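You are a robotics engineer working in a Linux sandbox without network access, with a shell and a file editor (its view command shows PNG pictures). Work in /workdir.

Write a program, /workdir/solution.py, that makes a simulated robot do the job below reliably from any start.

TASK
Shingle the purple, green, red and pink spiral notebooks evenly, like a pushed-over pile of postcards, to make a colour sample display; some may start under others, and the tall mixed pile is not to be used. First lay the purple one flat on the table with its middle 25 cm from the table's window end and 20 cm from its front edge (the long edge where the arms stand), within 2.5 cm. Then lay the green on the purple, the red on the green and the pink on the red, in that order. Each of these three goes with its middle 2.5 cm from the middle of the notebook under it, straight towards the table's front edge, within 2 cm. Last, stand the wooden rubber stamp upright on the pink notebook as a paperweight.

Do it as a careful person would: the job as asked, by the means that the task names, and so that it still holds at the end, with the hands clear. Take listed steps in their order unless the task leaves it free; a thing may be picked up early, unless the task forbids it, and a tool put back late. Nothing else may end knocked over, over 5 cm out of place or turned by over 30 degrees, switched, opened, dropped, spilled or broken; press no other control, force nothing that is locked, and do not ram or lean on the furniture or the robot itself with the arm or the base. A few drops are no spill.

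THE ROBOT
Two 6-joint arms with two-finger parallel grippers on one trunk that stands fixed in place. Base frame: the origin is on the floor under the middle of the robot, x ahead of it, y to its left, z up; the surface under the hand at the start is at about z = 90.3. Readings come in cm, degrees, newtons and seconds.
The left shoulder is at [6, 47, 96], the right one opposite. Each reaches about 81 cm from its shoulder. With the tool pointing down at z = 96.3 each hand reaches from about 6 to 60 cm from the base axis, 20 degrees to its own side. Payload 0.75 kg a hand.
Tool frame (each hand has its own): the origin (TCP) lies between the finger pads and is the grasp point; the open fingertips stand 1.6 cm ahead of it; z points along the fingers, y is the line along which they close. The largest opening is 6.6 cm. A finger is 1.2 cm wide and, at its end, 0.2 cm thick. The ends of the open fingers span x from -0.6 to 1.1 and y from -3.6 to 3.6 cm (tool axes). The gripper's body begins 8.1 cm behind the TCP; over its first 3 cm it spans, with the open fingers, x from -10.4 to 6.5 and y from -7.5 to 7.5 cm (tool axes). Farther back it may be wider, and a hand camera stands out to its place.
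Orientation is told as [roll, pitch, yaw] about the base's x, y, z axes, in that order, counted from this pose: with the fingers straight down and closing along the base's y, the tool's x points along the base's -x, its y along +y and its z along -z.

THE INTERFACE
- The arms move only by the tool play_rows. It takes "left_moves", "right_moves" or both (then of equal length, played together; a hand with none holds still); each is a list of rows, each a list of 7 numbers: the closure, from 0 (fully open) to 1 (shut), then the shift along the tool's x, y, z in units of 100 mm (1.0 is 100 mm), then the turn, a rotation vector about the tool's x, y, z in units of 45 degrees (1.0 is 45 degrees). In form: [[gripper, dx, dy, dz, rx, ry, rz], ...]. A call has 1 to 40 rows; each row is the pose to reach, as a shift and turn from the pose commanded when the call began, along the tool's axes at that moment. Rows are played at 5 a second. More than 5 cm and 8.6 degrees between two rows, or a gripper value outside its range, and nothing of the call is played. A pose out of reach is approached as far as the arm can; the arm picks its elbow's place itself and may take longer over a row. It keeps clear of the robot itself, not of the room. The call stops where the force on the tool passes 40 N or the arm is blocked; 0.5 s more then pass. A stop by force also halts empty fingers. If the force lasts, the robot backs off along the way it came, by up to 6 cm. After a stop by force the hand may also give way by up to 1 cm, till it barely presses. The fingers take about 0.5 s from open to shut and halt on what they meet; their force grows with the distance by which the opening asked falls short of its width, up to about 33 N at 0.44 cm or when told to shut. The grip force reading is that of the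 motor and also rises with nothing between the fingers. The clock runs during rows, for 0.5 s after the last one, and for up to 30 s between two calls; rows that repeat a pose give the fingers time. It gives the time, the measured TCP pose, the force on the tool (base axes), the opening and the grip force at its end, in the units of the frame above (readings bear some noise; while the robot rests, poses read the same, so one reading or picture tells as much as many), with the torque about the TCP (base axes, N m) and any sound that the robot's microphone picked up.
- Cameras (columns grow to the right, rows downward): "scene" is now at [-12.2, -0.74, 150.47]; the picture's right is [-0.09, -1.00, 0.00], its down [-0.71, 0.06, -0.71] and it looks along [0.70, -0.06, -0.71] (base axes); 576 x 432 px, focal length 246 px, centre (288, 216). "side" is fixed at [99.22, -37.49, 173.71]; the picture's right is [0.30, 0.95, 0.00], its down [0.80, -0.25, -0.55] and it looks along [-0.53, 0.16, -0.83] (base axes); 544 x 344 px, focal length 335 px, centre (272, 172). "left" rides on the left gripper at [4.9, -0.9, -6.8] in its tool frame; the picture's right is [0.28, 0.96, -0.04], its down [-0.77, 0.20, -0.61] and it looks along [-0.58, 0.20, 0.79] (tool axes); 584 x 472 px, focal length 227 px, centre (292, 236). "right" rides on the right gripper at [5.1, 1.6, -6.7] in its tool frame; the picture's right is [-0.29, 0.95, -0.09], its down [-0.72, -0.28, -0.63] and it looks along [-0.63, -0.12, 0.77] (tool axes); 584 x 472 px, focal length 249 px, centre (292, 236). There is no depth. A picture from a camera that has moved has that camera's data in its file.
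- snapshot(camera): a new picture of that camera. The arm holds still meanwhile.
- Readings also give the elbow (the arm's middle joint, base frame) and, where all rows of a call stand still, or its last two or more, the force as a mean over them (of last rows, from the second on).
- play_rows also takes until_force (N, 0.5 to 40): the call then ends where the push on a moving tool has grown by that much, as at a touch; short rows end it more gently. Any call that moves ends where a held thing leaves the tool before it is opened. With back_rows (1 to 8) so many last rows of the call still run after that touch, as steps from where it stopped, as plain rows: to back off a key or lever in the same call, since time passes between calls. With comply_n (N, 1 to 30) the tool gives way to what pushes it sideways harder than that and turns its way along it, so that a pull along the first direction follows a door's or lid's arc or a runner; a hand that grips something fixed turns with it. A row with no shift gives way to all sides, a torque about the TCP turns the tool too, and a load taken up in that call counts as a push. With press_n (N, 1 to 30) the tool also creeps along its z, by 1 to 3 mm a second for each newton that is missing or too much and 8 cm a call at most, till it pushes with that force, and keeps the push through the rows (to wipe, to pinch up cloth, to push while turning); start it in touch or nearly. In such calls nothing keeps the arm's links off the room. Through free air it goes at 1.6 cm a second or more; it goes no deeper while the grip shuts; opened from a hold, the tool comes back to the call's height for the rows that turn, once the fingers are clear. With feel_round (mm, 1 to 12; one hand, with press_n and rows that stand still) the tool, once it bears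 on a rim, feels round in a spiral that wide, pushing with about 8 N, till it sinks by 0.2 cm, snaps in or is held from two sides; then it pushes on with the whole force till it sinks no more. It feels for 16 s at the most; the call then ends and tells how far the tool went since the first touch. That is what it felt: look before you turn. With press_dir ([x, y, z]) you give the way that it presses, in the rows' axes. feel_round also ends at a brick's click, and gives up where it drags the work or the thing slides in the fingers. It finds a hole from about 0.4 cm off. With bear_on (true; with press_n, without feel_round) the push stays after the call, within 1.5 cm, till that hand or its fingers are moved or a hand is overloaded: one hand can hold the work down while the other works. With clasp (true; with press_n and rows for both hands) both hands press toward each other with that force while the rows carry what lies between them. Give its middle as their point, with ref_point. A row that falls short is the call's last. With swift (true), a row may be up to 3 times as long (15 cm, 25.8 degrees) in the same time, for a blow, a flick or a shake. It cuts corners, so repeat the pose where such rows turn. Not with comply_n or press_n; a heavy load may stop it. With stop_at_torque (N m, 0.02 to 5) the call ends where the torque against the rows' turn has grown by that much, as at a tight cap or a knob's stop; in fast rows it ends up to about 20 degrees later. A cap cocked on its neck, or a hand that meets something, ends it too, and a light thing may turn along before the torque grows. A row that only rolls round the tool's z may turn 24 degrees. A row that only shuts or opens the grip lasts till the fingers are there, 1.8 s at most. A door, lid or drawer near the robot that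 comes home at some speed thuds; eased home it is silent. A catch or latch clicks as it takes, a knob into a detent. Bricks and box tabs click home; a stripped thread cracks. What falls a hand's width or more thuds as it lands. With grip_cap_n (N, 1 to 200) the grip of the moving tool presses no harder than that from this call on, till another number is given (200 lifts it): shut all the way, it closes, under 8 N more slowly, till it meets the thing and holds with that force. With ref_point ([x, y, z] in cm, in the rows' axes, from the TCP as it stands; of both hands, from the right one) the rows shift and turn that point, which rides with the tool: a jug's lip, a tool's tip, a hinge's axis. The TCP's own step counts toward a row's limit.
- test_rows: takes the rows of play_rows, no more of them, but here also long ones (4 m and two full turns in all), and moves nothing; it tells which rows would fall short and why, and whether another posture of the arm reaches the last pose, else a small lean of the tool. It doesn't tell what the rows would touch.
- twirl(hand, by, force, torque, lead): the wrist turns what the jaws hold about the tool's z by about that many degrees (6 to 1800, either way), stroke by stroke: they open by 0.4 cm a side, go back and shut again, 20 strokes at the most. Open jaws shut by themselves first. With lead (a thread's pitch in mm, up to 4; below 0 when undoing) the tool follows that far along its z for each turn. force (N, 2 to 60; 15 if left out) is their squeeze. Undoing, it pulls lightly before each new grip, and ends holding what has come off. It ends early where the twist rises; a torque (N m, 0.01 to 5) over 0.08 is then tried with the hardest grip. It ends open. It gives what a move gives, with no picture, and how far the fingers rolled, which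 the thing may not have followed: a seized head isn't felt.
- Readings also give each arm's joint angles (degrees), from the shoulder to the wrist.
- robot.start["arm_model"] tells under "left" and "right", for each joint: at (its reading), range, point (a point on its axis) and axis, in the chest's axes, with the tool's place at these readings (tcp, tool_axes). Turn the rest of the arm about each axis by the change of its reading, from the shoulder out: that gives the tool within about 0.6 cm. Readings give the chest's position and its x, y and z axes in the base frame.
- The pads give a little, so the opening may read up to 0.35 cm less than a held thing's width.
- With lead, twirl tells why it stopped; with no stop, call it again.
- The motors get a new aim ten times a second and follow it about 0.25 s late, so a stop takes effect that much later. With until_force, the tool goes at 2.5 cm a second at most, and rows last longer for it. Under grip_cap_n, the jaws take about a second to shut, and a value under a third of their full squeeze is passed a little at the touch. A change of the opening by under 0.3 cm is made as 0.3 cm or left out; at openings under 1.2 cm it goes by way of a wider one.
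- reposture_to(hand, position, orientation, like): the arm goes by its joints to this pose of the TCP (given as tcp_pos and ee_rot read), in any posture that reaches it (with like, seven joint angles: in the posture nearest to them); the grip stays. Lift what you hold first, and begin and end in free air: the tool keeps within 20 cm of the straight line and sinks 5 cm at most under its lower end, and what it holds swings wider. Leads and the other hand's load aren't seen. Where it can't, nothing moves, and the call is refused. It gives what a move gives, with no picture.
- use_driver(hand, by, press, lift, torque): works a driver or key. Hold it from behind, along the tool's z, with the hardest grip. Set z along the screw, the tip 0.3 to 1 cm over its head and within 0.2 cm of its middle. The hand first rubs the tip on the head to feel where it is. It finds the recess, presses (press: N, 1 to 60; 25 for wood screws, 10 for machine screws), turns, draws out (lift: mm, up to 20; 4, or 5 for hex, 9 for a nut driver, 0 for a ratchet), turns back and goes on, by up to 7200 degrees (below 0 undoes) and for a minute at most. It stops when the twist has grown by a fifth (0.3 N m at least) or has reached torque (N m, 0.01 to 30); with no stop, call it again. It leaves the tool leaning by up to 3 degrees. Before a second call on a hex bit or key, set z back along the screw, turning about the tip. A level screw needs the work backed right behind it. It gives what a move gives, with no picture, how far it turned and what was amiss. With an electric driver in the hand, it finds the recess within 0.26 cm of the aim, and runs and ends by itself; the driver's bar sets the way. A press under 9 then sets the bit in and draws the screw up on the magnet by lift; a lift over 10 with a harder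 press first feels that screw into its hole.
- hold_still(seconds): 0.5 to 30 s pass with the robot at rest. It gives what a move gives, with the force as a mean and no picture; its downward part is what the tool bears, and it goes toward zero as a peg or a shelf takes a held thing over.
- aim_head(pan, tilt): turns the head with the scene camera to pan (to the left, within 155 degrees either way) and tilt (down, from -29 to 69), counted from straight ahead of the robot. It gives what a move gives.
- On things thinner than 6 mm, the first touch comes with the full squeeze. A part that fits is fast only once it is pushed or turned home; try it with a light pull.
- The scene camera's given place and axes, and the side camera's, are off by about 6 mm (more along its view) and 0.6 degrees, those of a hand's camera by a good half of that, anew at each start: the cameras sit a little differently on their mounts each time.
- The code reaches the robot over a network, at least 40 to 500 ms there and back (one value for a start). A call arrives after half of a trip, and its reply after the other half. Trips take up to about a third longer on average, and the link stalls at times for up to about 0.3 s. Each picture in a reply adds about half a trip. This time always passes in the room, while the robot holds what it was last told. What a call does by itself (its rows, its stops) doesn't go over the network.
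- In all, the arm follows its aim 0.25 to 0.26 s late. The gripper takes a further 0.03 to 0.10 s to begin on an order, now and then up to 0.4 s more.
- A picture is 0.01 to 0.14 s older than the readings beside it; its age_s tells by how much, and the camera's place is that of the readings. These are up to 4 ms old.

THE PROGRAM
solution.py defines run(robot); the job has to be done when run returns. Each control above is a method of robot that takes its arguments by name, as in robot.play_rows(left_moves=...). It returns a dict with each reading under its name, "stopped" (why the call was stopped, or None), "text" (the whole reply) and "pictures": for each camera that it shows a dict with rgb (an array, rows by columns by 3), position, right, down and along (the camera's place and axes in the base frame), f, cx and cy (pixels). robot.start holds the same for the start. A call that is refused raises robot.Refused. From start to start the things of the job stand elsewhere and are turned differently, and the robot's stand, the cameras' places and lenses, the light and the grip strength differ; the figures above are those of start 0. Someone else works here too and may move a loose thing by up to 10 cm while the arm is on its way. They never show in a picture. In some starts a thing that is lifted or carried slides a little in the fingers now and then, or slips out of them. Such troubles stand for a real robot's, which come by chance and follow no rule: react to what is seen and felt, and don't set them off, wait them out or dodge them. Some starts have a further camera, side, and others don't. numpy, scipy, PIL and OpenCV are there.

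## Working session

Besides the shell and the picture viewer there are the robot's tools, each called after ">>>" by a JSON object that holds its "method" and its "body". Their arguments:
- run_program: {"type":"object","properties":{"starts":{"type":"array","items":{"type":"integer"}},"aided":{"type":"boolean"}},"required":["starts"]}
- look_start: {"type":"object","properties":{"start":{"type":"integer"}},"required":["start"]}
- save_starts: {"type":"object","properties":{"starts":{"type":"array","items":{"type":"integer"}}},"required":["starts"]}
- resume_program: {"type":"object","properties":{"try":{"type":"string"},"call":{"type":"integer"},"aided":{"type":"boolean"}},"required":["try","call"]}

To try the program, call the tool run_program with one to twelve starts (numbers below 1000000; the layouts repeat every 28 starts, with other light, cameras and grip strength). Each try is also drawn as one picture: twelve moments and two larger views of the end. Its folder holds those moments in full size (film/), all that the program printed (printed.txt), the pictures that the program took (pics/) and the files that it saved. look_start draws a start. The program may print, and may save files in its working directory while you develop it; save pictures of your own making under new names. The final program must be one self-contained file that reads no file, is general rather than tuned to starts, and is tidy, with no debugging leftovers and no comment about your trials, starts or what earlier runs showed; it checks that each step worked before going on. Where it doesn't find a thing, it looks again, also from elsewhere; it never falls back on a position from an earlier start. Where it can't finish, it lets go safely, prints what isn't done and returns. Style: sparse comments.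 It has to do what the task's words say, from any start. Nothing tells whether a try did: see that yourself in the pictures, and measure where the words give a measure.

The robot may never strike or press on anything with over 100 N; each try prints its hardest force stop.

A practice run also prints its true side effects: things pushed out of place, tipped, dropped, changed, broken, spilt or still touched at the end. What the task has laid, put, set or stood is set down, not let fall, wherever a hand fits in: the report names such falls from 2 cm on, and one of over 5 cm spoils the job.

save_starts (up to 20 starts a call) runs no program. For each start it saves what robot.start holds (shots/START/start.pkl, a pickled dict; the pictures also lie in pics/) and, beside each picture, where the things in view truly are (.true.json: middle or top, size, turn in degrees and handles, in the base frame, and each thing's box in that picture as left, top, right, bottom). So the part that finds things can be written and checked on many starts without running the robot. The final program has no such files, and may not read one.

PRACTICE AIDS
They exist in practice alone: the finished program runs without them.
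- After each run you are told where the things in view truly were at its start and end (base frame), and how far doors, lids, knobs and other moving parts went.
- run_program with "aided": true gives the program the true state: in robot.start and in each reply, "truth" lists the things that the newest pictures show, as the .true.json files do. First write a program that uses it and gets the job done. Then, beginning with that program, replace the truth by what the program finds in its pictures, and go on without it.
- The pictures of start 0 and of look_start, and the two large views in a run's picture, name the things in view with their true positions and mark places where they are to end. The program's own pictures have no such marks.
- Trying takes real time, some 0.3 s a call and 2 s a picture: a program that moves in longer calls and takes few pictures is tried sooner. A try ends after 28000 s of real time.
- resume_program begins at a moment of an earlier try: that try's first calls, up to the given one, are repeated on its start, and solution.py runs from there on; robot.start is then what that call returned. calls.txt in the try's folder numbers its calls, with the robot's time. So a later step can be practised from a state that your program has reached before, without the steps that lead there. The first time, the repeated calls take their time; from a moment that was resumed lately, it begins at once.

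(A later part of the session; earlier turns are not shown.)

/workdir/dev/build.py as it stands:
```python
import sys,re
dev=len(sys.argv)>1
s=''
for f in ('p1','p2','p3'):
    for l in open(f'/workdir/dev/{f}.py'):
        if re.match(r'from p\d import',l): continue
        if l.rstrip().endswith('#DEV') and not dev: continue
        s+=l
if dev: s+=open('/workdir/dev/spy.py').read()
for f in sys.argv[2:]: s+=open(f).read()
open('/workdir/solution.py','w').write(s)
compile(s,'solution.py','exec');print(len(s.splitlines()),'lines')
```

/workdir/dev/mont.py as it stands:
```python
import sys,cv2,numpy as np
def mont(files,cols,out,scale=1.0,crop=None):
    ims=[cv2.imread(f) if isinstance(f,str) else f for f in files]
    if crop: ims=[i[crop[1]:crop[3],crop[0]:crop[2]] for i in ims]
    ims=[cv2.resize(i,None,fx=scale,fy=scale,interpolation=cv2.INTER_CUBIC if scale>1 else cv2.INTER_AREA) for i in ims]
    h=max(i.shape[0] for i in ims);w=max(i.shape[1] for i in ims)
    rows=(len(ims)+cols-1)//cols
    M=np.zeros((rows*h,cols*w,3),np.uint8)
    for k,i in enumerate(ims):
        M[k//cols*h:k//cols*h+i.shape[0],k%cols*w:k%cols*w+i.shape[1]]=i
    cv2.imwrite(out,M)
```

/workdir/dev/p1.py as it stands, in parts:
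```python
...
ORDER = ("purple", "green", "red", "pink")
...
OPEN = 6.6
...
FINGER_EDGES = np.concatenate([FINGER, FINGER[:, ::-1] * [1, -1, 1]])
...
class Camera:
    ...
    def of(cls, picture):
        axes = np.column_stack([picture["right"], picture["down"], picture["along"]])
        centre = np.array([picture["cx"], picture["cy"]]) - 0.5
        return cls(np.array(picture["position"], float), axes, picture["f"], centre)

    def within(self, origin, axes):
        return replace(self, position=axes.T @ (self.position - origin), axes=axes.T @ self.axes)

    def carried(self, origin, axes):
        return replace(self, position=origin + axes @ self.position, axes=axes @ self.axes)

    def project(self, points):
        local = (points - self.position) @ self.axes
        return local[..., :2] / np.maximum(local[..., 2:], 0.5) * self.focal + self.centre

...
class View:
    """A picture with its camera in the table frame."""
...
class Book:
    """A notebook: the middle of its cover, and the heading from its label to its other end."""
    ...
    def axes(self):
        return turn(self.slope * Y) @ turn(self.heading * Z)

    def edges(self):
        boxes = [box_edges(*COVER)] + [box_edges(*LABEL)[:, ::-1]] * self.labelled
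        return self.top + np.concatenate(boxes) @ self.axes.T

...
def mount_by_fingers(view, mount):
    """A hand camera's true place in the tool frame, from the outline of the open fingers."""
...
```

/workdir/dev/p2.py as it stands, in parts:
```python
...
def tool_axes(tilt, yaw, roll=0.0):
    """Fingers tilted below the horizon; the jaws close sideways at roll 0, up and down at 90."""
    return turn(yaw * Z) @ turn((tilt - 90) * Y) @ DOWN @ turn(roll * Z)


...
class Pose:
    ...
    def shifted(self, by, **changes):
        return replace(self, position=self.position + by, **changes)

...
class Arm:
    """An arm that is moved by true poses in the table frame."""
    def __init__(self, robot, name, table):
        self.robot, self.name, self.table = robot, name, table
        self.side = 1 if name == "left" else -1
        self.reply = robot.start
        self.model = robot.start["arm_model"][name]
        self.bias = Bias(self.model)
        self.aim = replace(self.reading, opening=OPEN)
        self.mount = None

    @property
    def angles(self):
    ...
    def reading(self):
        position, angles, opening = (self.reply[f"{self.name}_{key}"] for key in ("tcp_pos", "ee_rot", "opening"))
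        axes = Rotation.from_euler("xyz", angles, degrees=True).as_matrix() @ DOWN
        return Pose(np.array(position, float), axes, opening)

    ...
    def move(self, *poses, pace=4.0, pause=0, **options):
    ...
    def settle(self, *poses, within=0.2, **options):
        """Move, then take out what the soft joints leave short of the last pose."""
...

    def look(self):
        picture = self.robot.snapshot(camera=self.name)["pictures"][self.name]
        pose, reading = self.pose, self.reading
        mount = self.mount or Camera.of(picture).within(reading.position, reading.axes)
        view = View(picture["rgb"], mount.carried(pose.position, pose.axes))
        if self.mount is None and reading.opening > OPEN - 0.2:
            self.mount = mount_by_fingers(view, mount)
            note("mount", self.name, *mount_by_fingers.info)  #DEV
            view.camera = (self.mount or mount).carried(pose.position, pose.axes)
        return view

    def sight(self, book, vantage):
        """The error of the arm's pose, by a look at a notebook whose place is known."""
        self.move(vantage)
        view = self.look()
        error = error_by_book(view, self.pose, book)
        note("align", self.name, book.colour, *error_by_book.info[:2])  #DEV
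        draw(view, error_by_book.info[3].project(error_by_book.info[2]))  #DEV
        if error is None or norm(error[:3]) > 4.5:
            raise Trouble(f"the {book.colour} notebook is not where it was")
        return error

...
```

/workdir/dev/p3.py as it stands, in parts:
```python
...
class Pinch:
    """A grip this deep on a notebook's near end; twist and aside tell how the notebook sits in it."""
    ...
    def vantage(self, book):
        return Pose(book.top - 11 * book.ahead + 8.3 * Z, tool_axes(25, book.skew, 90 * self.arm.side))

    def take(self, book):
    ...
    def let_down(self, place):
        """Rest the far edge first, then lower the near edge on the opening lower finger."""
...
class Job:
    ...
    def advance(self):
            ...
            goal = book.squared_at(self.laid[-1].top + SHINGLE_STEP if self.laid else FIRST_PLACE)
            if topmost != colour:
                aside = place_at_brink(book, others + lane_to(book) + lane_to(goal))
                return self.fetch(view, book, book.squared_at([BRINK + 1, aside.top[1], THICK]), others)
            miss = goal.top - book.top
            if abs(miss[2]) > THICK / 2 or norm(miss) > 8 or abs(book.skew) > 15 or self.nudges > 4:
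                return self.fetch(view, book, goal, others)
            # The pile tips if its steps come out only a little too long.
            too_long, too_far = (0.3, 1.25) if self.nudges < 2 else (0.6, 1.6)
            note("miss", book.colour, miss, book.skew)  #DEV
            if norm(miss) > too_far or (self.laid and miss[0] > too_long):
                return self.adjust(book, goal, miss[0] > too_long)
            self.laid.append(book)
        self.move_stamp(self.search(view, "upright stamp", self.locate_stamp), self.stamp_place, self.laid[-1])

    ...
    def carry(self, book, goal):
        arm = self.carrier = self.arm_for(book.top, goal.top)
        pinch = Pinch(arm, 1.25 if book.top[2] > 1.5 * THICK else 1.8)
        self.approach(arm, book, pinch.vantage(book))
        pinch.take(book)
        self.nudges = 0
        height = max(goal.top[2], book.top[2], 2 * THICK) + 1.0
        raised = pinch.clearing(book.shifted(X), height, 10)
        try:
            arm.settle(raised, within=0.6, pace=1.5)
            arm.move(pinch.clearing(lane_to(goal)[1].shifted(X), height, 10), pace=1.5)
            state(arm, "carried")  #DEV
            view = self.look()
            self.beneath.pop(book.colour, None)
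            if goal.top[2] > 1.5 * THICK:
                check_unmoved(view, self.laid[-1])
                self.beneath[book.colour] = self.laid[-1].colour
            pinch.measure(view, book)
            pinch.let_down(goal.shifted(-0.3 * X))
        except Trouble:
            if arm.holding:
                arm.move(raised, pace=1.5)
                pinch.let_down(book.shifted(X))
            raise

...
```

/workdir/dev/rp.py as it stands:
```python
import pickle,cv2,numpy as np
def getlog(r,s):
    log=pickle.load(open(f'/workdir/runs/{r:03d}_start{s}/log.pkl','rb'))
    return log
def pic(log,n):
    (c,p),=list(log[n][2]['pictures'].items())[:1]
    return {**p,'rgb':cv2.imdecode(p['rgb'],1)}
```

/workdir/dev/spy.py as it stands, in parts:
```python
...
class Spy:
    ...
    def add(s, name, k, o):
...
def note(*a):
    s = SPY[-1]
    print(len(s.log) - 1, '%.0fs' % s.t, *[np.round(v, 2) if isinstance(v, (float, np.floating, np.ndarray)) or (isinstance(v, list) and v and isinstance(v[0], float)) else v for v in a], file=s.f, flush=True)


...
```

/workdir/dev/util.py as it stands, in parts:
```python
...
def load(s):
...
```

```bash
cd /workdir/dev && cat p1.py
```

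```text
"""Shingle four spiral notebooks and stand the rubber stamp on top.

The notebooks are wider than the jaws, so each is slid over the table's front edge,
pinched by its faces and let down on the display from the lower finger.

Lengths are in cm and angles in degrees. The table frame has its origin on the top at the
front corner of the window end, x away from the front edge, y to the left and z up.
"""
from contextlib import suppress
from dataclasses import dataclass, replace
from functools import cached_property
from itertools import takewhile

import cv2
import numpy as np
from scipy import ndimage
from scipy.optimize import least_squares
from scipy.spatial.transform import Rotation

X, Y, Z = np.eye(3)

ORDER = ("purple", "green", "red", "pink")
LENGTH, WIDTH, THICK = 12.4, 8.0, 0.8
FIRST_PLACE = np.array([20.0, -25.0, THICK])
SHINGLE_STEP = np.array([-2.5, 0.0, THICK])
BRINK = 2.6
MOST_STEPS, MOST_SETBACKS = 50, 9

COVER = (-6.0, 6.0, 3.7)
LABEL = (-4.65, -2.58, 2.33)
HUES = {"purple": (258, 332), "violet": (258, 301), "green": (105, 178),
        "red": (342, 373), "pink": (305, 342), "wood": (15, 46)}
ROUGH_HEIGHT, TABLE_THICK = 90.0, 2.2
WORK_AREA, CELL = (-10.0, 56.0, -62.0, 8.0), 0.34

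KNOB_HEIGHT, KNOB_RADIUS = 6.3, 1.42
NECK_HEIGHT, NECK_RADIUS = 3.9, 0.62

DOWN = np.diag([-1.0, 1.0, -1.0])
FINGERTIP = np.array([0.3, 0.0, 1.6])
WRIST, SAG = 20.0, 0.3
OPEN = 6.6
FINGER = np.array([[[0.83, 3.42, 1.6], [1.46, 4.68, -1.4]], [[-0.12, 3.27, 1.6], [0.76, 3.27, 1.6]],
                   [[-1.15, 3.55, -1.3], [-0.12, 3.27, 1.6]]])
FINGER_EDGES = np.concatenate([FINGER, FINGER[:, ::-1] * [1, -1, 1]])


class Trouble(Exception):
    """A step did not work out."""


def turn(vector):
    return Rotation.from_rotvec(vector, degrees=True).as_matrix()


def turn_of(matrix):
    return Rotation.from_matrix(matrix).as_rotvec(degrees=True)


def norm(vector):
    return float(np.linalg.norm(vector))


def wrap(angle, period=360.0):
    return (angle + period / 2) % period - period / 2


def square(middle, half):
    return middle[0] - half, middle[0] + half, middle[1] - half, middle[1] + half


def grid(area, height, cell):
    x, y = np.mgrid[area[0]:area[1]:cell, area[2]:area[3]:cell]
    return np.dstack([x, y, np.full_like(x, height)])


def peak(points, score):
    return points.reshape(-1, 3)[score.argmax()]


def box_edges(near, far, half):
    corners = np.array([[far, half, 0], [far, -half, 0], [near, -half, 0], [near, half, 0]])
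    return np.stack([corners, np.roll(corners, -1, axis=0)], axis=1)


@dataclass(frozen=True, eq=False)
class Camera:
    position: np.ndarray
    axes: np.ndarray
    focal: float
    centre: np.ndarray

    @classmethod
    def of(cls, picture):
        axes = np.column_stack([picture["right"], picture["down"], picture["along"]])
        centre = np.array([picture["cx"], picture["cy"]]) - 0.5
        return cls(np.array(picture["position"], float), axes, picture["f"], centre)

    def within(self, origin, axes):
        return replace(self, position=axes.T @ (self.position - origin), axes=axes.T @ self.axes)

    def carried(self, origin, axes):
        return replace(self, position=origin + axes @ self.position, axes=axes @ self.axes)

    def project(self, points):
        local = (points - self.position) @ self.axes
        return local[..., :2] / np.maximum(local[..., 2:], 0.5) * self.focal + self.centre

    def sample(self, image, points):
        return cv2.remap(image, self.project(points).astype(np.float32), None, cv2.INTER_LINEAR)

    def behind(self, point, height):
        """The point at this height on the same line of sight."""
        ray = point - self.position
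        return point + ray * (height - point[2]) / ray[2]


class View:
    """A picture with its camera in the table frame."""

    def __init__(self, rgb, camera):
        self.rgb = cv2.GaussianBlur(np.asarray(rgb, np.float32), (0, 0), 0.6)
        self.camera = camera
        self.hues = dict(HUES)

    @cached_property
    def white(self):
        table = self.camera.sample(self.rgb, grid((1, 66, -66, -1), 0.0, 0.5)).reshape(-1, 3)
        table = table[table.min(axis=1) > np.maximum(0.55 * table.max(axis=1), 25)]
        if len(table) < 50:
            return np.percentile(self.rgb, 85, axis=(0, 1)).astype(np.float32) + 1
        table = table[table[:, 1] > 0.6 * np.percentile(table[:, 1], 80)]
        unclipped = table[table.max(axis=1) < 250]
        if len(unclipped) > 0.03 * len(table):
            table = unclipped
        return np.median(table, axis=0)

    @cached_property
    def brightness(self):
        return (self.rgb / self.white).max(axis=2)

    @cached_property
    def paleness(self):
        saturation = self.hue_and_chroma[1] / (self.brightness + 0.01)
        return np.clip((0.4 - saturation) / 0.2, 0, 1)

    @cached_property
    def hue_and_chroma(self):
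        balanced = self.rgb / self.white
        # Burnt-out parts of the table have lost the colour cast.
        chroma = np.minimum(np.ptp(balanced, axis=2), 2 * np.ptp(self.rgb, axis=2) / self.white.mean())
        return cv2.cvtColor(balanced, cv2.COLOR_RGB2HSV)[..., 0], chroma

    def attune(self, book):
        """Draw the line between pink and red by the hue that this notebook shows."""
        if book.colour not in ("pink", "red"):
            return
        hue, chroma = self.hue_and_chroma
        corners = self.camera.project(book.edges()[:4, 0]).astype(np.int32)
        inside = cv2.fillConvexPoly(np.zeros_like(hue), corners, 1.0)
        (low, line), (_, high) = HUES["pink"], HUES["red"]
        side = 1 if book.colour == "red" else -1
        shades = side * wrap(hue[inside * chroma > 0.25] - line)
        shades = shades[abs(shades) < 30]
        if len(shades) > 50 and np.median(shades) > -3:
            line += side * (np.median(shades) - 11)
            self.hues.update(pink=(low, line), red=(line, high))

    def tint(self, colour):
        hue, chroma = self.hue_and_chroma
        low, high = self.hues[colour]
        outside = np.abs(wrap(hue - (low + high) / 2)) - (high - low) / 2
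        return np.clip(0.5 - outside / 6, 0, 1) * chroma

    def mask(self, colour):
        return np.clip((self.tint(colour) - 0.07) / 0.12, 0, 1)


def normals_of(segments):
    along = segments[:, 1] - segments[:, 0]
    return along[:, ::-1] * [1, -1] / (np.linalg.norm(along, axis=1, keepdims=True) + 1e-9)


def find_steps(image, segments, reach, least, count):
    """Where the image falls most steeply across each segment, and whether it falls enough."""
    along = np.linspace(0.1, 0.9, count)[:, None]
    bases = segments[:, None, 0] * (1 - along) + segments[:, None, 1] * along
    across = np.arange(-1.5 * reach - 2, 1.5 * reach + 2.1, 0.25)
    lines = bases[:, :, None] + across[:, None] * normals_of(segments)[:, None, None]
    values = ndimage.map_coordinates(image, [lines[..., 1], lines[..., 0]], order=1, mode="nearest")
    blur = 4 * max(0.8, reach / 6)
    fall = -2.5 * blur * ndimage.gaussian_filter1d(values, blur, order=1, mode="nearest")
    fall[..., np.abs(across) > reach] = 0
    best = fall.argmax(axis=2)
    points = np.take_along_axis(lines, best[..., None, None], axis=2)[:, :, 0]
    inside = ((points > 3) & (points < np.array(image.shape[::-1]) - 4)).all(axis=2)
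    return points, inside & (fall.max(axis=2) > least) & (np.abs(across[best]) < reach - 0.2)


def fit_edges(outline, spread, stages, count=20, guess=0.0):
    """Fit the parameters of outline(), which gives pixel segments, to edges in images.

    Returns the parameters and the share of each segment that lies on an edge.
    """
    spread = np.array(spread, float)
    found = np.zeros(len(spread)) + guess

    def gaps(parameters):
        segments = outline(parameters)
        return np.einsum("ijk,ik->ij", points - segments[:, None, 0], normals_of(segments))

    for image, reach, least in stages:
        points, seen = find_steps(image, outline(found), reach, least, count)
        scale = max(0.5, reach / 6)
        found = least_squares(lambda p: np.append(gaps(p)[seen] / scale, p / spread), found,
                              loss="cauchy", x_scale=spread, max_nfev=25).x
    return found, (seen & (np.abs(gaps(found)) < 1.2)).mean(axis=1)


@dataclass(frozen=True, eq=False)
class Book:
    """A notebook: the middle of its cover, and the heading from its label to its other end."""
    colour: str
    top: np.ndarray
    heading: float
    labelled: bool
    slope: float = 0.0

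    @property
    def skew(self):
        return wrap(self.heading, 180.0)

    @property
    def ahead(self):
        return turn(self.skew * Z) @ X

    @property
    def axes(self):
        return turn(self.slope * Y) @ turn(self.heading * Z)

    def edges(self):
        boxes = [box_edges(*COVER)] + [box_edges(*LABEL)[:, ::-1]] * self.labelled
        return self.top + np.concatenate(boxes) @ self.axes.T

    def shifted(self, by, heading=0.0):
        return replace(self, top=self.top + by, heading=self.heading + heading)

    def squared_at(self, top):
        return self.shifted(top - self.top, -self.skew)

    def gap_to(self, other):
        """The gap between the two notebooks' bounding boxes, seen from above."""
        reach = (abs(self.axes) + abs(other.axes)) @ [LENGTH / 2, WIDTH / 2, 0]
        return (abs(self.top - other.top) - reach)[:2].max()

    def beyond_rim(self, points):
        local = abs((points - self.top) @ self.axes)
        return np.maximum(local[..., 0] - LENGTH / 2, local[..., 1] - WIDTH / 2)


def find_table(picture, height):
    """Origin and axes of the table frame in the base frame for a top at this height, or None."""
    camera = Camera.of(picture)
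    grey = cv2.GaussianBlur(np.asarray(picture["rgb"], np.float32).mean(axis=2), (0, 0), 0.6)
    points = grid((5.0, 95.0, -45.0, 65.0), height, 0.5)
    grey = np.minimum(grey / np.float32(np.percentile(camera.sample(grey, points), 85) + 1e-3), 0.7)

    def corner(yaw):
        top = camera.sample(grey, points @ turn(yaw * Z).T)
        ahead = ndimage.gaussian_filter1d(top, 1.5, axis=0, order=1)
        aside = -ndimage.gaussian_filter1d(top, 1.5, axis=1, order=1)
        score = np.minimum(ndimage.uniform_filter1d(ahead, 81, axis=1, origin=40, mode="constant"),
                           ndimage.uniform_filter1d(aside, 61, axis=0, origin=-30, mode="constant"))
        return score.max(), yaw, turn(yaw * Z) @ (peak(points, score) + 1.5 * X)

    _, yaw, origin = max((corner(yaw) for yaw in np.arange(-20.0, 20.1, 1.0)), key=lambda c: c[0])
    # The head looks at the front face, so the outline there is the underside's edge.
    edges = np.array([[[0, -60, -TABLE_THICK], [0, 0, -TABLE_THICK]], [[0, 0, 0], [55, 0, 0]]])

    def frame(p):
        return origin + [p[0], p[1], 0], turn((yaw + p[2]) * Z)

    def outline(p):
        return camera.within(*frame(p)).project(np.stack([edges[0], edges[1] @ turn(p[3] * Z)]))

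    found, share = fit_edges(outline, (3, 3, 3, 2), [(grey, 6, 0.1), (grey, 3, 0.1)], count=50)
    return frame(found) if share.min() > 0.35 else None


PATTERN_GRID = grid((-8.5, 8.51, -8.5, 8.51), 0.0, CELL)


def cover_pattern(heading):
    """Weights over a notebook's plain half, labelled half, label and surroundings."""
    along, across, _ = np.moveaxis(PATTERN_GRID @ turn(heading * Z), 2, 0)

    def inside(box, margin=0.0):
        return (along > box[0] - margin) & (along < box[1] + margin) & (abs(across) < box[2] + margin)

    cover = inside(COVER) & ~inside(LABEL, 0.2)
    parts = cover & (along > 0), cover & (along < -1), inside(LABEL, -0.2), inside(COVER, 1.0) & ~inside(COVER)
    return [(part / part.sum()).astype(np.float32) for part in parts]


def mean_under(image, weights):
    return cv2.filter2D(image, -1, weights, borderType=cv2.BORDER_CONSTANT)


def find_book(view, colour, height):
    """The notebook of this colour if most of its cover shows, else None."""
    points = grid(WORK_AREA, height, CELL)
    own, violet = (view.camera.sample(view.mask(name), points) for name in (colour, "violet"))
    pale = view.camera.sample(view.paleness, points)
    # The purple cover is half violet and half nearly pink.
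    near_half = 0.2 * own + 0.8 * violet if colour == "purple" else own - violet
    foreign = own + 8 * violet if colour == "pink" else own
    best, book = 0.58, None
    find_book.score = 0  #DEV
    for heading in range(0, 360, 9):
        far, near, label, around = cover_pattern(heading)
        blank, stained = mean_under(pale, label), mean_under((1 - own) * (1 - pale), label)
        filled = 0.4 * mean_under(own, far) + 0.6 * mean_under(near_half, near)
        score = filled * (0.9 + 0.1 * blank - 0.3 * stained) - 0.3 * mean_under(foreign, around)
        find_book.score = max(find_book.score, score.max())  #DEV
        if score.max() > best:
            labelled = bool(blank.flat[score.argmax()] > 0.5)
            find_book.blank = blank.flat[score.argmax()]  #DEV
            best, book = score.max(), Book(colour, peak(points, score), float(heading), labelled)
    return book and track_book(view, book)


def track_book(view, book):
    """The notebook's place in the head's view, from a near guess; None if it is not there."""
    def outline(p):
        return view.camera.project(book.shifted([p[0], p[1], 0], p[2]).edges())

    view.attune(book)
    tint, spread = view.tint(book.colour), (2, 2, 10)
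    found, _ = fit_edges(lambda p: outline(p)[:4], spread, [(tint, 7, 0.05), (tint, 4, 0.05)])
    found, share = fit_edges(outline, spread, [(tint, 3.5, 0.05), (tint, 2.5, 0.05)], guess=found)
    track_book.share = share  #DEV
    return book.shifted([found[0], found[1], 0], found[2]) if share.mean() > 0.45 else None


def refit(view, book, height):
    book = replace(book, top=view.camera.behind(book.top, height))
    return track_book(view, book) or book


def bare_patch(view, colour, upper):
    """Middle and width of the widest part that shows of the notebook under this one."""
    cell = 0.2
    points = grid(square(upper.top, 15), upper.top[2], cell)
    beyond = upper.beyond_rim(points)
    tint = view.camera.sample(view.tint(colour), points) * (beyond > 0)
    bare = tint > np.maximum(0.4 * ndimage.maximum_filter(tint, 15), 0.06)
    depth = ndimage.distance_transform_edt(bare, cell)
    depth[beyond > 1.5 * depth + 1] = 0
    middle = peak(points, ndimage.gaussian_filter(depth, 4))
    return view.camera.behind(middle, upper.top[2] - THICK), 2 * depth.max()


def guess_piles(view, showing):
    """For each notebook that shows, the hidden one that peeps out from under it."""
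    beneath = {}
    for colour in ORDER:
        uppers = [book for book in showing.values() if book.colour not in beneath]
        if uppers and colour not in showing:
            beneath[max(uppers, key=lambda book: bare_patch(view, colour, book)[1]).colour] = colour
    return beneath


def mount_by_fingers(view, mount):
    """A hand camera's true place in the tool frame, from the outline of the open fingers."""
    def shifted(p):
        return replace(mount, position=mount.position + p)

    dark = 1 - np.minimum(view.brightness, 0.7)
    found, share = fit_edges(lambda p: shifted(p).project(FINGER_EDGES), (0.3, 0.3, 0.3),
                             [(dark, reach, 0.08) for reach in (28, 12, 4)], count=12)
    mount_by_fingers.info = found, share  #DEV
    return shifted(found) if min(share[:3].mean(), share[3:].mean()) > 0.6 else None


def error_by_book(view, pose, book):
    """Shift and turn from this pose to the true one, by the hand's view of a known notebook, or None."""
    view.attune(book)
    mount = view.camera.within(pose.position, pose.axes)
    edges, spread = book.edges(), (1, 1, 1, 3, 3, 3)
    tint, mask = view.tint(book.colour), view.mask(book.colour)

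    def outline(p):
        return mount.carried(pose.position + p[:3], turn(p[3:]) @ pose.axes).project(edges)

    shifts = grid(square((0, 0), 7), 0.0, 0.5).reshape(-1, 1, 3) @ view.camera.axes.T
    far, near, label, around = cover_pattern(book.heading)
    weights = far + near - around - 0.3 * book.labelled * label
    score = view.camera.sample(2 * mask - 1, book.top + PATTERN_GRID.reshape(-1, 3) - shifts) @ weights.ravel()
    stages = [(mask, reach, 0.3) for reach in (30, 16, 7)] + [(tint, reach, 0.06) for reach in (4, 2.5)]
    found, share = fit_edges(outline, spread, stages, guess=np.r_[peak(shifts, score), 0, 0, 0])
    error_by_book.coarse = peak(shifts, score)  #DEV
    error_by_book.info = found, share, edges, mount.carried(pose.position + found[:3], turn(found[3:]) @ pose.axes)  #DEV
    # The spiral may hide one edge.
    return found if np.sort(share)[1:].mean() > 0.65 else None


def handle_edges(foot, eye):
    """The outline of the stamp's neck and knob as seen from this point."""
    knob = foot + KNOB_HEIGHT * Z
    right = np.cross(knob - eye, Z)
    up = np.cross(right, knob - eye)
    right, up = right / norm(right), up / norm(up)
    arc = [knob + KNOB_RADIUS * (np.sin(a) * right + np.cos(a) * up) for a in np.radians(np.linspace(-108, 108, 10))]
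    points = np.array([foot + NECK_HEIGHT * Z - NECK_RADIUS * right, *arc, foot + NECK_HEIGHT * Z + NECK_RADIUS * right])
    return np.stack([points[:-1], points[1:]], axis=1)


def find_stamp(view, floor=0.0, area=WORK_AREA, doubt=0.01):
    """The foot of the upright stamp, or None; doubt is how far off the floor's height may be."""
    points, wood = grid(area, floor, 0.25), view.mask("wood")

    def at(height):
        return view.camera.sample(wood, points + height * Z)

    knob = at(KNOB_HEIGHT)
    handle = np.mean([at(height) for height in np.linspace(2.0, KNOB_HEIGHT + 1.0, 8)], axis=0)
    score = handle - 0.4 * (np.roll(knob, 12, axis=1) + np.roll(knob, -12, axis=1) + at(KNOB_HEIGHT + 2.6))
    score = ndimage.gaussian_filter(score, 1.2)
    find_stamp.score = score.max()  #DEV
    if score.max() < 0.5:
        return None
    foot = peak(points, score)
    edges = handle_edges(foot, view.camera.position)
    size = view.camera.focal / norm(foot + KNOB_HEIGHT * Z - view.camera.position)
    found, share = fit_edges(lambda p: view.camera.project(edges + p), (1.5, 1.5, doubt),
                             [(view.tint("wood"), max(2.5, part * size), 0.04) for part in (0.6, 0.3, 0.1)], count=4)
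    find_stamp.info = found, share.mean(), view.camera.project(edges + found)  #DEV
    return foot + found
```

```bash
cd /workdir/dev && ls; cat fin.py ls.py nn.sh dv.py; ls /workdir /workdir/runs | head -40
```

```text
base0.py
build.py
dv.py
e1.py
e2.py
fin.py
lint.py
ls.py
lv.py
mont.py
nn.sh
nv.sh
p1.py
p2.py
p2_b.py
p2_old.py
p3.py
p3_b.py
p3_old.py
rp.py
spy.py
summ.py
summ2.py
t1.py
t10.py
t11.py
t12.py
t13.py
t14.py
t15.py
t16.py
t17.py
t18.py
t19.py
t2.py
t20.py
t21.py
t22.py
t23.py
t24.py
t25.py
t26.py
t27.py
t28.py
t3.py
t4.py
t5.py
t6.py
t7.py
t8.py
t9.py
t_ik.py
tl.py
util.py
# true end state of aided runs, in the true table frame
import sys,glob,re
from p2 import *
from rp import *
np.set_printoptions(precision=1,suppress=True,linewidth=220)
A=[]
for d in sorted(sum([glob.glob(f'/workdir/runs/{int(r):03d}_*') for r in sys.argv[1:]],[])):
    r,s=map(int,re.findall(r'\d+',d));log=getlog(r,s)
    tr=log[0][2]['truth'];tab=[t for t in tr if 'table' in t['name']][0];zt=tab['top'][2]
    top=sorted([t for t in tr if t['name']=='spiral notebook' and zt+.7<t['centre'][2]<zt+2],key=lambda t:t['centre'][1])
    v=np.array(top[1]['centre'])-top[0]['centre'];v[2]=0;v/=norm(v);u=np.array([v[1],-v[0],0]);O=np.array(tab['top'])-28*u+25*v;R=np.column_stack([u,v,Z]);yaw=np.degrees(np.arctan2(u[1],u[0]))
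    T=[(t['name'][0],R.T@(t['centre']-O),wrap(t['yaw']-yaw+90,180),t['tilt']) for t in log[-1][2]['truth'] if t['name'] in('spiral notebook','rubber stamp') and (R.T@(t['centre']-O))[1]>-62]
    T.sort(key=lambda t:t[1][2]);prev=np.array([22.5,-25,0]);out=[]
    for t in T[:4]:
        e=t[1]-prev+[2.5,0,0];prev=t[1];out.append('(%.1f %.1f y%.0f t%d)'%(*e[:2],t[2],t[3]));A.append([*e[:2],t[2]])
    print(r,s,*out,'stamp',T[-1][1]-prev,T[-1][3])
print(np.mean(A,0).round(2).tolist(),np.std(A,0).round(2).tolist())
import re,sys,glob,numpy as np
np.set_printoptions(precision=2,suppress=True,linewidth=220)
A=[]
for d in sorted(sum([glob.glob(f'/workdir/runs/{int(r):03d}_*') for r in sys.argv[1:]],[])):
    out=[];res=None;ev=[]
    for l in open(d+'/notes.txt'):
        m=re.match(r'\d+ \d+s resid (\w+) \[(.*?)\] (\S+)',l)
        if m: res=(m[1][0],np.array(m[2].split(),float),float(m[3]))
        m=re.match(r'\d+ \d+s held (LOST )?(\w+)',l)
        if m: col=m[2]; res=('?',np.full(3,np.nan),np.nan)
        m=re.match(r'\d+ \d+s miss (\w+) \[(.*?)\] (\S+)',l)
        if m and res and m[1]==col:
            e=-np.array(m[2].split(),float);out.append('%s(%.1f %.1f %.0f)>(%.1f %.1f %.0f)'%(res[0],*res[1][:2],res[2],*e[:2],float(m[3])));A.append([res[0]=='l',*res[1][:2],res[2],*e[:2],float(m[3])]);res=None
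        if re.search('TROUBLE|NUDGED|TWIST|STOPPED|SOUND|(track|held) LOST',l): ev.append(' '.join(l.split()[:1]+l.split()[2:9]))
    print(d.split('/')[-1],*out,*ev)
A=np.array(A,float);print(np.nanmean(A,0),np.nanstd(A,0));A=A[~np.isnan(A).any(1)];print([round(np.corrcoef(A[:,i],A[:,i+3])[0,1],2) for i in (1,2,3)])
#!/bin/bash
# nn.sh run start from to
grep -E "truth|locate|TROUBLE|resid|miss|LOST|SOUND|NUDGED|TWIST${5:+|$5}" /workdir/runs/$(printf %03d $1)_start$2/notes.txt | tr -s ' ' | sed -E 's/ \[[01]\.[0-9]* [01]\.[0-9]* [01]\.[0-9]* [01]\.[0-9 .]*\] err/ err/' | cut -c1-150 | awk -v a=$3 -v b=$4 '$1>=a && $1<=b'
import sys,glob,cv2,pickle,numpy as np
from mont import mont
# dv.py cols scale run:start n n n run:start n ... (drawn picture if there is one); scene pictures are cropped
ims=[]
for a in sys.argv[3:]:
    if ':' in a:
        r,s=a.split(':');run=f'/workdir/runs/{int(r):03d}_start{s}';log=pickle.load(open(run+'/log.pkl','rb'));continue
    n=int(a)
    (c,p),=list(log[n][2]['pictures'].items())[:1]
    im=cv2.imread(f'{run}/d{n:03d}.jpg') if glob.glob(f'{run}/d{n:03d}.jpg') else cv2.resize(cv2.imdecode(p['rgb'],1)[...,::-1],None,fx=2,fy=2)
    if c=='scene': im=cv2.resize(im[160:632,290:874],None,fx=2,fy=2,interpolation=cv2.INTER_CUBIC)
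    cv2.putText(im,f'{s}:{n}',(5,55),0,2,(0,255,255),4);ims.append(im)
mont(ims,int(sys.argv[1]),'/tmp/a.png',float(sys.argv[2]))
/workdir:
dev
pics
runs
shots
solution.py
start0

/workdir/runs:
004_start0
005_start0
006_start0
007_start0
008_start1
008_start2
008_start3
008_start4
009_start10
009_start5
009_start6
009_start7
009_start8
009_start9
010_start18
010_start9
011_start21
011_start9
012_start11
012_start12
012_start13
012_start14
013_start15
013_start16
013_start17
013_start19
013_start20
013_start22
014_start17
014_start18
014_start20
```

```bash
cd /workdir/dev && cat rp.py && grep -n "align" /workdir/runs/015_start20/notes.txt | cut -c1-170 | head -30
```

```text
import pickle,cv2,numpy as np
def getlog(r,s):
    log=pickle.load(open(f'/workdir/runs/{r:03d}_start{s}/log.pkl','rb'))
    return log
def pic(log,n):
    (c,p),=list(log[n][2]['pictures'].items())[:1]
    return {**p,'rgb':cv2.imdecode(p['rgb'],1)}
7:7 10s align right purple [-0.41  0.38  0.79  1.98  1.54 -0.44] [1. 1. 1. 1. 1. 1. 1. 1.]
11:11 16s align right purple [ 0.55  0.19 -0.29  1.98  1.65 -0.4 ] [1. 1. 1. 1. 1. 1. 1. 1.]
19:21 32s align right purple [ 0.03 -0.05 -0.02 -0.1   0.08  0.33] [1. 1. 1. 1. 1. 1. 1. 1.]
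27:31 46s align right purple [-0.1  -0.1  -0.05  0.11 -0.08 -0.12] [1. 1. 1. 1. 1. 1. 1. 1.]
34:41 64s align right purple [-0.1  -0.15  0.07  0.75 -0.86  1.07] [1.   1.   0.65 0.95 1.   1.   0.75 0.85]
47:66 97s align right green [-0.12  0.16  0.02  0.   -0.12 -0.22] [1. 1. 1. 1. 1. 1. 1. 1.]
56:76 114s align right green [ 0.08  0.02 -0.05  0.01 -0.13 -0.22] [1.  1.  0.7 1.  1.  1.  1.  1. ]
72:101 148s align left red [ 0.96 -0.21 -0.9   6.31 -1.74 -1.54] [1. 1. 1. 1. 1. 1. 1. 1.]
75:104 150s align left red [-0.12  0.01 -0.1  -0.05  0.16  0.14] [1. 1. 1. 1. 1. 1. 1. 1.]
86:114 165s align left red [ 0.14 -0.01 -0.03  0.13 -0.02 -0.61] [1.  1.  1.  1.  0.7 1.  1.  1. ]
96:124 182s align left red [-0.01  0.18  0.42 -1.78 -0.42 -1.32] [0.9  1.   0.4  0.   0.7  1.   0.55 0.  ]
102:129 193s align left red [-0.02  0.01  0.46 -1.8  -0.38 -0.61] [0.9  1.   0.4  0.   0.7  1.   0.55 0.  ]
108:134 204s align left red [-0.02 -0.02  0.36 -1.55 -0.49 -0.89] [0.95 1.   0.45 0.   0.8  1.   0.65 0.  ]
123:158 237s align left pink [-0.13 -0.11 -0.25  0.07 -0.49  0.35] [1. 1. 1. 1.]
133:168 254s align left pink [ 0.24  0.12 -0.03 -0.45 -0.5  -0.03] [0.35 0.   0.75 1.  ]
148:192 289s align right pink [ 0.17 -0.04  0.17  0.53 -0.2  -0.44] [1. 1. 1. 1.]
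```

```bash
cd /workdir/dev && python3 dv.py 3 0.4 15:20 41 76 124 134 168 192
```

```text
(no output)
```

View /tmp/a.png

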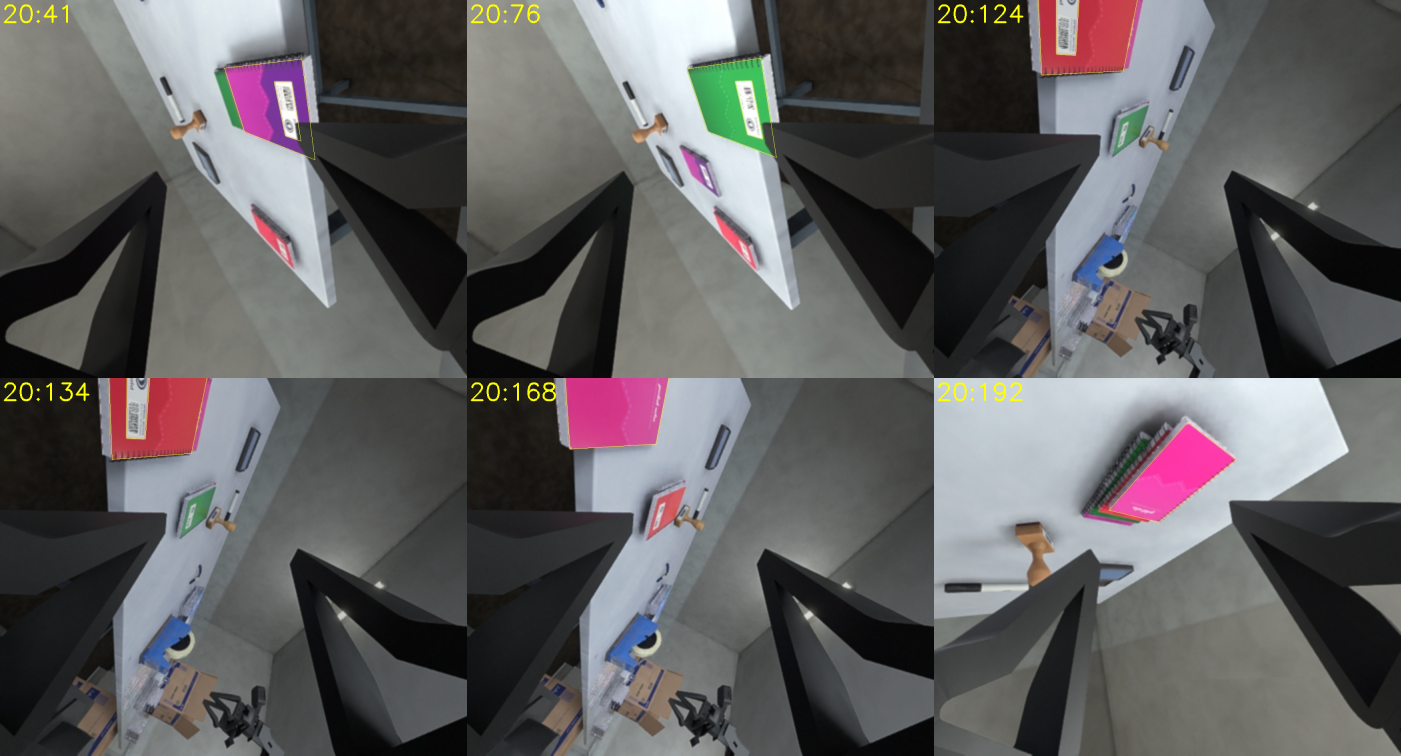

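```bash
cd /workdir/dev && cat > t29.py <<'E'
import glob,pickle,types
from p3 import *
np.set_printoptions(precision=0,suppress=True,linewidth=220)
for f in sorted(glob.glob('/workdir/shots/*/start.pkl'))[:22]:
    st=pickle.load(open(f,'rb'));rob=types.SimpleNamespace(start=st);out=[]
    for name in('left','right'):
        arm=Arm(rob,name,(90*Z,np.eye(3)));r=arm.reading
        mount=Camera.of(st['pictures'][name]).within(r.position,r.axes)
        book=Book('red',np.array([2.6,-30,.8]),0.,True)
        pose=Pose(book.top - 11 * book.ahead + 8.3 * Z, tool_axes(25, book.skew, 90 * arm.side))
        fing=mount.project(FINGER_EDGES).reshape(-1,2)
        out.append(name[0]+' finger top %.0f'%fing[:,1].min())
        for d in(0,1,2,3):
            p=pose.shifted(d*pose.axes[:,0]);px=mount.carried(p.position,p.axes).project(book.edges()).reshape(-1,2)
            out.append('%4.0f..%3.0f'%(px[:,1].min(),px[:,1].max()))
    print(f.split('/')[-2].rjust(3),*out)
E
python3 t29.py
```

```text
  0 l finger top 168   58..187   81..199  101..211  113..221 r finger top 160   37..175   61..188   84..199   96..211
  1 l finger top 188   74..203   96..216  108..228  120..240 r finger top 182   74..198   95..210  113..221  124..232
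 10 l finger top 191   72..209   95..222  111..235  123..248 r finger top 149   21..177   48..192   73..206   90..219
1013 l finger top 181   77..196   98..208  116..219  126..230 r finger top 183   73..201   92..214  104..225  115..236
 11 l finger top 148   17..170   45..185   69..198   85..211 r finger top 185   85..200  105..212  122..222  132..232
115 l finger top 128   -1..152   27..167   52..180   71..192 r finger top 153   34..172   59..185   81..197   93..209
 12 l finger top 161   30..176   52..189   66..202   80..214 r finger top 172   58..189   79..201   92..213  103..223
 13 l finger top 180   59..199   83..214  104..227  118..240 r finger top 183   82..197  101..208  119..219  131..229
 14 l finger top 172   66..184   87..196  106..206  117..216 r finger top 134   -1..162   29..177   53..191   67..204
144 l finger top 165   46..186   70..199   88..212  101..224 r finger top 148   15..165   42..179   62..192   76..203
 15 l finger top 160   41..183   66..197   89..209  101..221 r finger top 177   68..190   90..201  107..212  118..222
 16 l finger top 166   54..186   77..198   93..210  104..221 r finger top 157   43..182   68..195   87..208   99..219
 17 l finger top 169   58..185   80..197   97..209  108..219 r finger top 175   69..194   91..206  105..217  116..228
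 18 l finger top 175   62..187   84..199   97..211  108..221 r finger top 166   64..186   85..198  104..209  118..219
 19 l finger top 153   26..173   48..186   62..199   76..210 r finger top 161   47..179   70..192   92..204  109..215
  2 l finger top 167   47..186   71..199   93..212  109..225 r finger top 185   88..204  107..216  126..227  142..237
 20 l finger top 183   84..202  104..214  122..225  133..236 r finger top 152   26..174   52..189   76..202   96..215
2022 l finger top 191   85..205  106..217  119..228  130..239 r finger top 171   66..191   87..203  107..215  123..226
 21 l finger top 132   -6..157   23..172   49..186   63..199 r finger top 181   55..194   78..208  101..221  113..233
 22 l finger top 180   62..195   85..208  101..220  112..232 r finger top 153   24..167   50..180   73..192   88..204
 23 l finger top 176   72..198   93..210  104..222  116..233 r finger top 187   65..204   88..218  107..231  119..243
 24 l finger top 150   29..168   54..181   76..194   92..205 r finger top 167   54..185   77..198   98..210  114..222
```

```bash
cd /workdir/dev && cat > /tmp/q.py <<'E'
from rp import *
log=getlog(15,20)
for n in (121,122,123,124,128,133,135,136,137,138,139,167):
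    name,k,o=log[n]
    print(n,name,{a:(len(v) if isinstance(v,list) else v) for a,v in k.items()},o.get('left_tcp_pos'),o.get('left_ee_rot'),o.get('left_joint angles'),o.get('left_wrist_force'))
print(log[123][2]['text'][:600])
print(log[0][2]['arm_model']['left']['range'])
E
python3 /tmp/q.py 2>&1 | cut -c1-250 || true; PYTHONPATH=. python3 /tmp/q.py | cut -c1-250; sed -n 90,112p /workdir/runs/015_start20/notes.txt | cut -c1-200
```

```text
Traceback (most recent call last):
  File "/tmp/q.py", line 1, in <module>
    from rp import *
ModuleNotFoundError: No module named 'rp'
119 173s dragged left tip [ 12.27 -10.4    0.42] F [14.3 -9.1  9.3] open 0.0
122 177s    truth s[  2.7 -10.5   1.1] y0 t0 s[  5.9 -10.3   0.3] y1 t0
122 177s strip purple 1.44 1.38
122 177s locate green [ 17.96 -25.21   1.6 ] 1.17 [1. 1. 1. 1. 1. 1. 1. 1.] err [ 0.13 -0.17  0.1 ] 0.15
122 177s locate red [  2.75 -10.57   1.6 ] -0.92 [0.2 1.  1.  1.  1.  1.  1.  1. ] err [ 0.01 -0.09  0.1 ] -0.94
122 177s miss green [-0.32  0.24  0.  ] 1.17
124 182s align left red [-0.01  0.18  0.42 -1.78 -0.42 -1.32] [0.9  1.   0.4  0.   0.7  1.   0.55 0.  ]
124 182s TROUBLE the red notebook is not where it was
127 188s strip purple 1.2 1.38
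127 188s locate green [ 17.96 -25.2    1.6 ] 1.19 [1. 1. 1. 1. 1. 1. 1. 1.] err [ 0.13 -0.16  0.1 ] 0.17
127 188s locate red [  2.73 -10.51   1.6 ] -0.03 [0.25 1.   1.   1.   1.   1.   1.   1.  ] err [-0.   -0.03  0.1 ] -0.05
127 188s miss green [-0.32  0.23  0.  ] 1.19
129 193s align left red [-0.02  0.01  0.46 -1.8  -0.38 -0.61] [0.9  1.   0.4  0.   0.7  1.   0.55 0.  ]
129 193s TROUBLE the red notebook is not where it was
132 199s strip purple 1.44 1.37
132 199s locate green [ 17.97 -25.2    1.6 ] 1.06 [1. 1. 1. 1. 1. 1. 1. 1.] err [ 0.14 -0.15  0.1 ] 0.04
132 199s locate red [  2.73 -10.54   1.6 ] -0.41 [0.2 1.  1.  1.  1.  1.  1.  1. ] err [-0.   -0.06  0.1 ] -0.43
132 199s miss green [-0.33  0.22  0.  ] 1.06
134 204s align left red [-0.02 -0.02  0.36 -1.55 -0.49 -0.89] [0.95 1.   0.45 0.   0.8  1.   0.65 0.  ]
134 204s   bias [-0.1  -2.35  1.35] [-0.01 -5.59 -4.8 ] [ 95.4   1.8   0.  125.3 -74.4  74.5  42.3]
139 210s under left tip [ -1.65 -10.53   1.87] F [0.2 9.3 2.9] open 5.03
140 211s shut left tip [ -2.1  -10.7    3.33] F [ 2.6 -6.1 -9.8] open 0.69
143 216s carried left tip [ -1.59 -24.55   6.91] F [ 1.3 16.5  1.2] open 0.69Traceback (most recent call last):
  File "/tmp/q.py", line 1, in <module>
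    from rp import *
  File "/workdir/dev/rp.py", line 1, in <module>
    import pickle,cv2,numpy as np
ModuleNotFoundError: No module named 'cv2'
```

```bash
cd /workdir/dev && cp /tmp/q.py q.py && python3 q.py | cut -c1-250
```

```text
121 play_rows {'left_moves': 10} [26.93, 40.15, 114.01] [-7.6, -10.2, -1.4] [13.3, -31.7, 0.0, 104.5, 5.4, 95.7, 12.2] [7.5, -2.7, 8.1]
122 snapshot {'camera': 'scene'} None None None None
123 play_rows {'left_moves': 14} [21.23, 13.31, 100.81] [68.2, -7.9, -96.7] [95.8, 1.0, 0.0, 125.2, -74.5, 74.3, 41.7] [-0.7, 1.4, 3.6]
124 snapshot {'camera': 'left'} None None None None
128 play_rows {'left_moves': 14} [21.67, 13.15, 100.56] [68.3, -7.9, -95.7] [94.9, 2.0, 0.0, 124.5, -74.5, 74.4, 42.2] [0.2, 0.3, 4.2]
133 play_rows {'left_moves': 14} [21.44, 13.4, 100.34] [68.3, -7.4, -96.0] [95.4, 1.8, 0.0, 125.3, -74.4, 74.5, 42.3] [1.2, 7.4, 1.4]
135 play_rows {'left_moves': 4} [24.42, 14.97, 91.74] [73.9, -2.4, -92.1] [91.4, 18.3, 0.0, 129.4, -82.3, 75.7, 58.9] [-1.1, -4.3, 4.6]
136 play_rows {'left_moves': 1} [24.54, 16.27, 90.39] [73.8, -0.5, -90.0] [91.2, 20.2, 0.0, 130.4, -81.0, 76.4, 60.1] [-0.4, -1.7, 4.1]
137 play_rows {'left_moves': 3} [27.47, 16.5, 90.19] [74.1, 0.2, -89.3] [85.8, 20.9, 0.0, 130.1, -85.1, 74.4, 59.5] [-1.8, 11.2, 4.5]
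138 play_rows {'left_moves': 1} [27.53, 16.17, 90.35] [74.3, -0.3, -89.6] [85.7, 20.9, 0.0, 129.6, -85.5, 74.4, 59.6] [-2.0, 10.7, 4.7]
139 play_rows {'left_moves': 1} [27.47, 15.97, 90.36] [74.1, -0.5, -89.8] [85.8, 20.9, 0.0, 129.4, -85.5, 74.2, 59.6] [0.2, 9.3, 2.9]
167 play_rows {'left_moves': 14} [21.69, 13.15, 100.05] [68.0, -8.4, -96.2] [94.8, 2.2, 0.0, 125.4, -75.0, 73.3, 43.5] [0.0, -2.5, 4.1]
time_s: 181.9
left_tcp_pos: [21.23, 13.31, 100.81]
left_ee_rot: [68.2, -7.9, -96.7]
left_wrist_force: [-0.7, 1.4, 3.6]
left_ft_torque: [0.04, -0.1, 0.35]
left_opening: 6.58
left_grasp_force: 0.1
left_joint angles: [95.8, 1.0, 0.0, 125.2, -74.5, 74.3, 41.7]
left_elbow: [5.29, 40.51, 125.9]
right_tcp_pos: [28.21, -44.0, 112.9]
right_ee_rot: [-1.6, -10.5, -6.2]
right_wrist_force: [1.9, 3.1, -9.1]
right_ft_torque: [0.01, -0.38, -0.02]
right_opening: 6.6
right_grasp_force: 0.0
right_joint angles: [12.0, -30.2, 0.0, 105.5, -4.8, 95.2, 17.4]
right_elbow: [-3.79, -49.1, 124.9]
left joints allow a turn
[[-175.0, 175.0], [-104.0, 70.0], [0.0, 0.0], [2.0, 178.0], [-175.0, 175.0], [-105.0, 126.0], [-175.0, 175.0]]
```

```bash
cd /workdir/dev && python3 - <<'E'
s=open('p2.py').read()
s=s.replace('''        self.mount = None

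''','''        self.mount = Camera.of(robot.start["pictures"][name]).within(self.aim.position, self.aim.axes)
        self.true_mount = None

''')
old=s[s.index('    def look(self):'):s.index('    def sight')]
new='''    def camera_at(self, pose):
        return (self.true_mount or self.mount).carried(pose.position, pose.axes)

    def look(self):
        picture = self.robot.snapshot(camera=self.name)["pictures"][self.name]
        view = View(picture["rgb"], self.camera_at(self.pose))
        if self.true_mount is None and self.reading.opening > OPEN - 0.2:
            self.true_mount = mount_by_fingers(view, self.mount)
            note("mount", self.name, *mount_by_fingers.info)  #DEV
            view.camera = self.camera_at(self.pose)
        return view

'''
s=s.replace(old,new)
s=s.replace('''        self.move(vantage)
        view = self.look()''','''        self.settle(vantage, within=0.7)
        view = self.look()''')
open('p2.py','w').write(s)
s=open('p3.py').read()
s=s.replace('''        return Pose(book.top - 11 * book.ahead + 8.3 * Z, tool_axes(25, book.skew, 90 * self.arm.side))
''','''        """Before the notebook's near end, far enough aside for the camera to see all of it."""
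        pose = Pose(book.top - 11 * book.ahead + 8.3 * Z, tool_axes(25, book.skew, 90 * self.arm.side))
        margin = self.arm.camera_at(pose).project(book.edges())[..., 1].min()
        return pose.shifted(np.clip((50 - margin) / 24, -1.0, 3.0) * pose.axes[:, 0])
''')
s=s.replace('pinch.let_down(goal.shifted(-0.3 * X))','pinch.let_down(goal.shifted(-0.45 * X))')
s=s.replace('(0.3, 1.25) if self.nudges','(0.35, 1.25) if self.nudges')
open('p3.py','w').write(s)
E
python3 build.py dev
```

```text
1187 lines
```

```bash
cd /workdir/dev && cat > e3.py <<'E'


# practice only: lay each notebook off its place once, to exercise the corrections
_let_down = Pinch.let_down
_done = set()
def _bad(self, place):
    if place.colour not in _done:
        _done.add(place.colour)
        seed = int(abs(sum(self.arm.robot.start['left_tcp_pos'])) * 100)
        offs = [(1.9, 0), (-1.3, 0), (0, 1.9), (0, -1.9), (1.5, 1.5), (-1.0, -1.5)]
        off = offs[np.random.RandomState(seed).permutation(6)[ORDER.index(place.colour)]]
        note("TWIST injected", place.colour, off)
        place = place.shifted(np.array([*off, 0.0]))
    _let_down(self, place)
Pinch.let_down = _bad
E
python3 build.py dev e3.py
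```

```text
1202 lines
```

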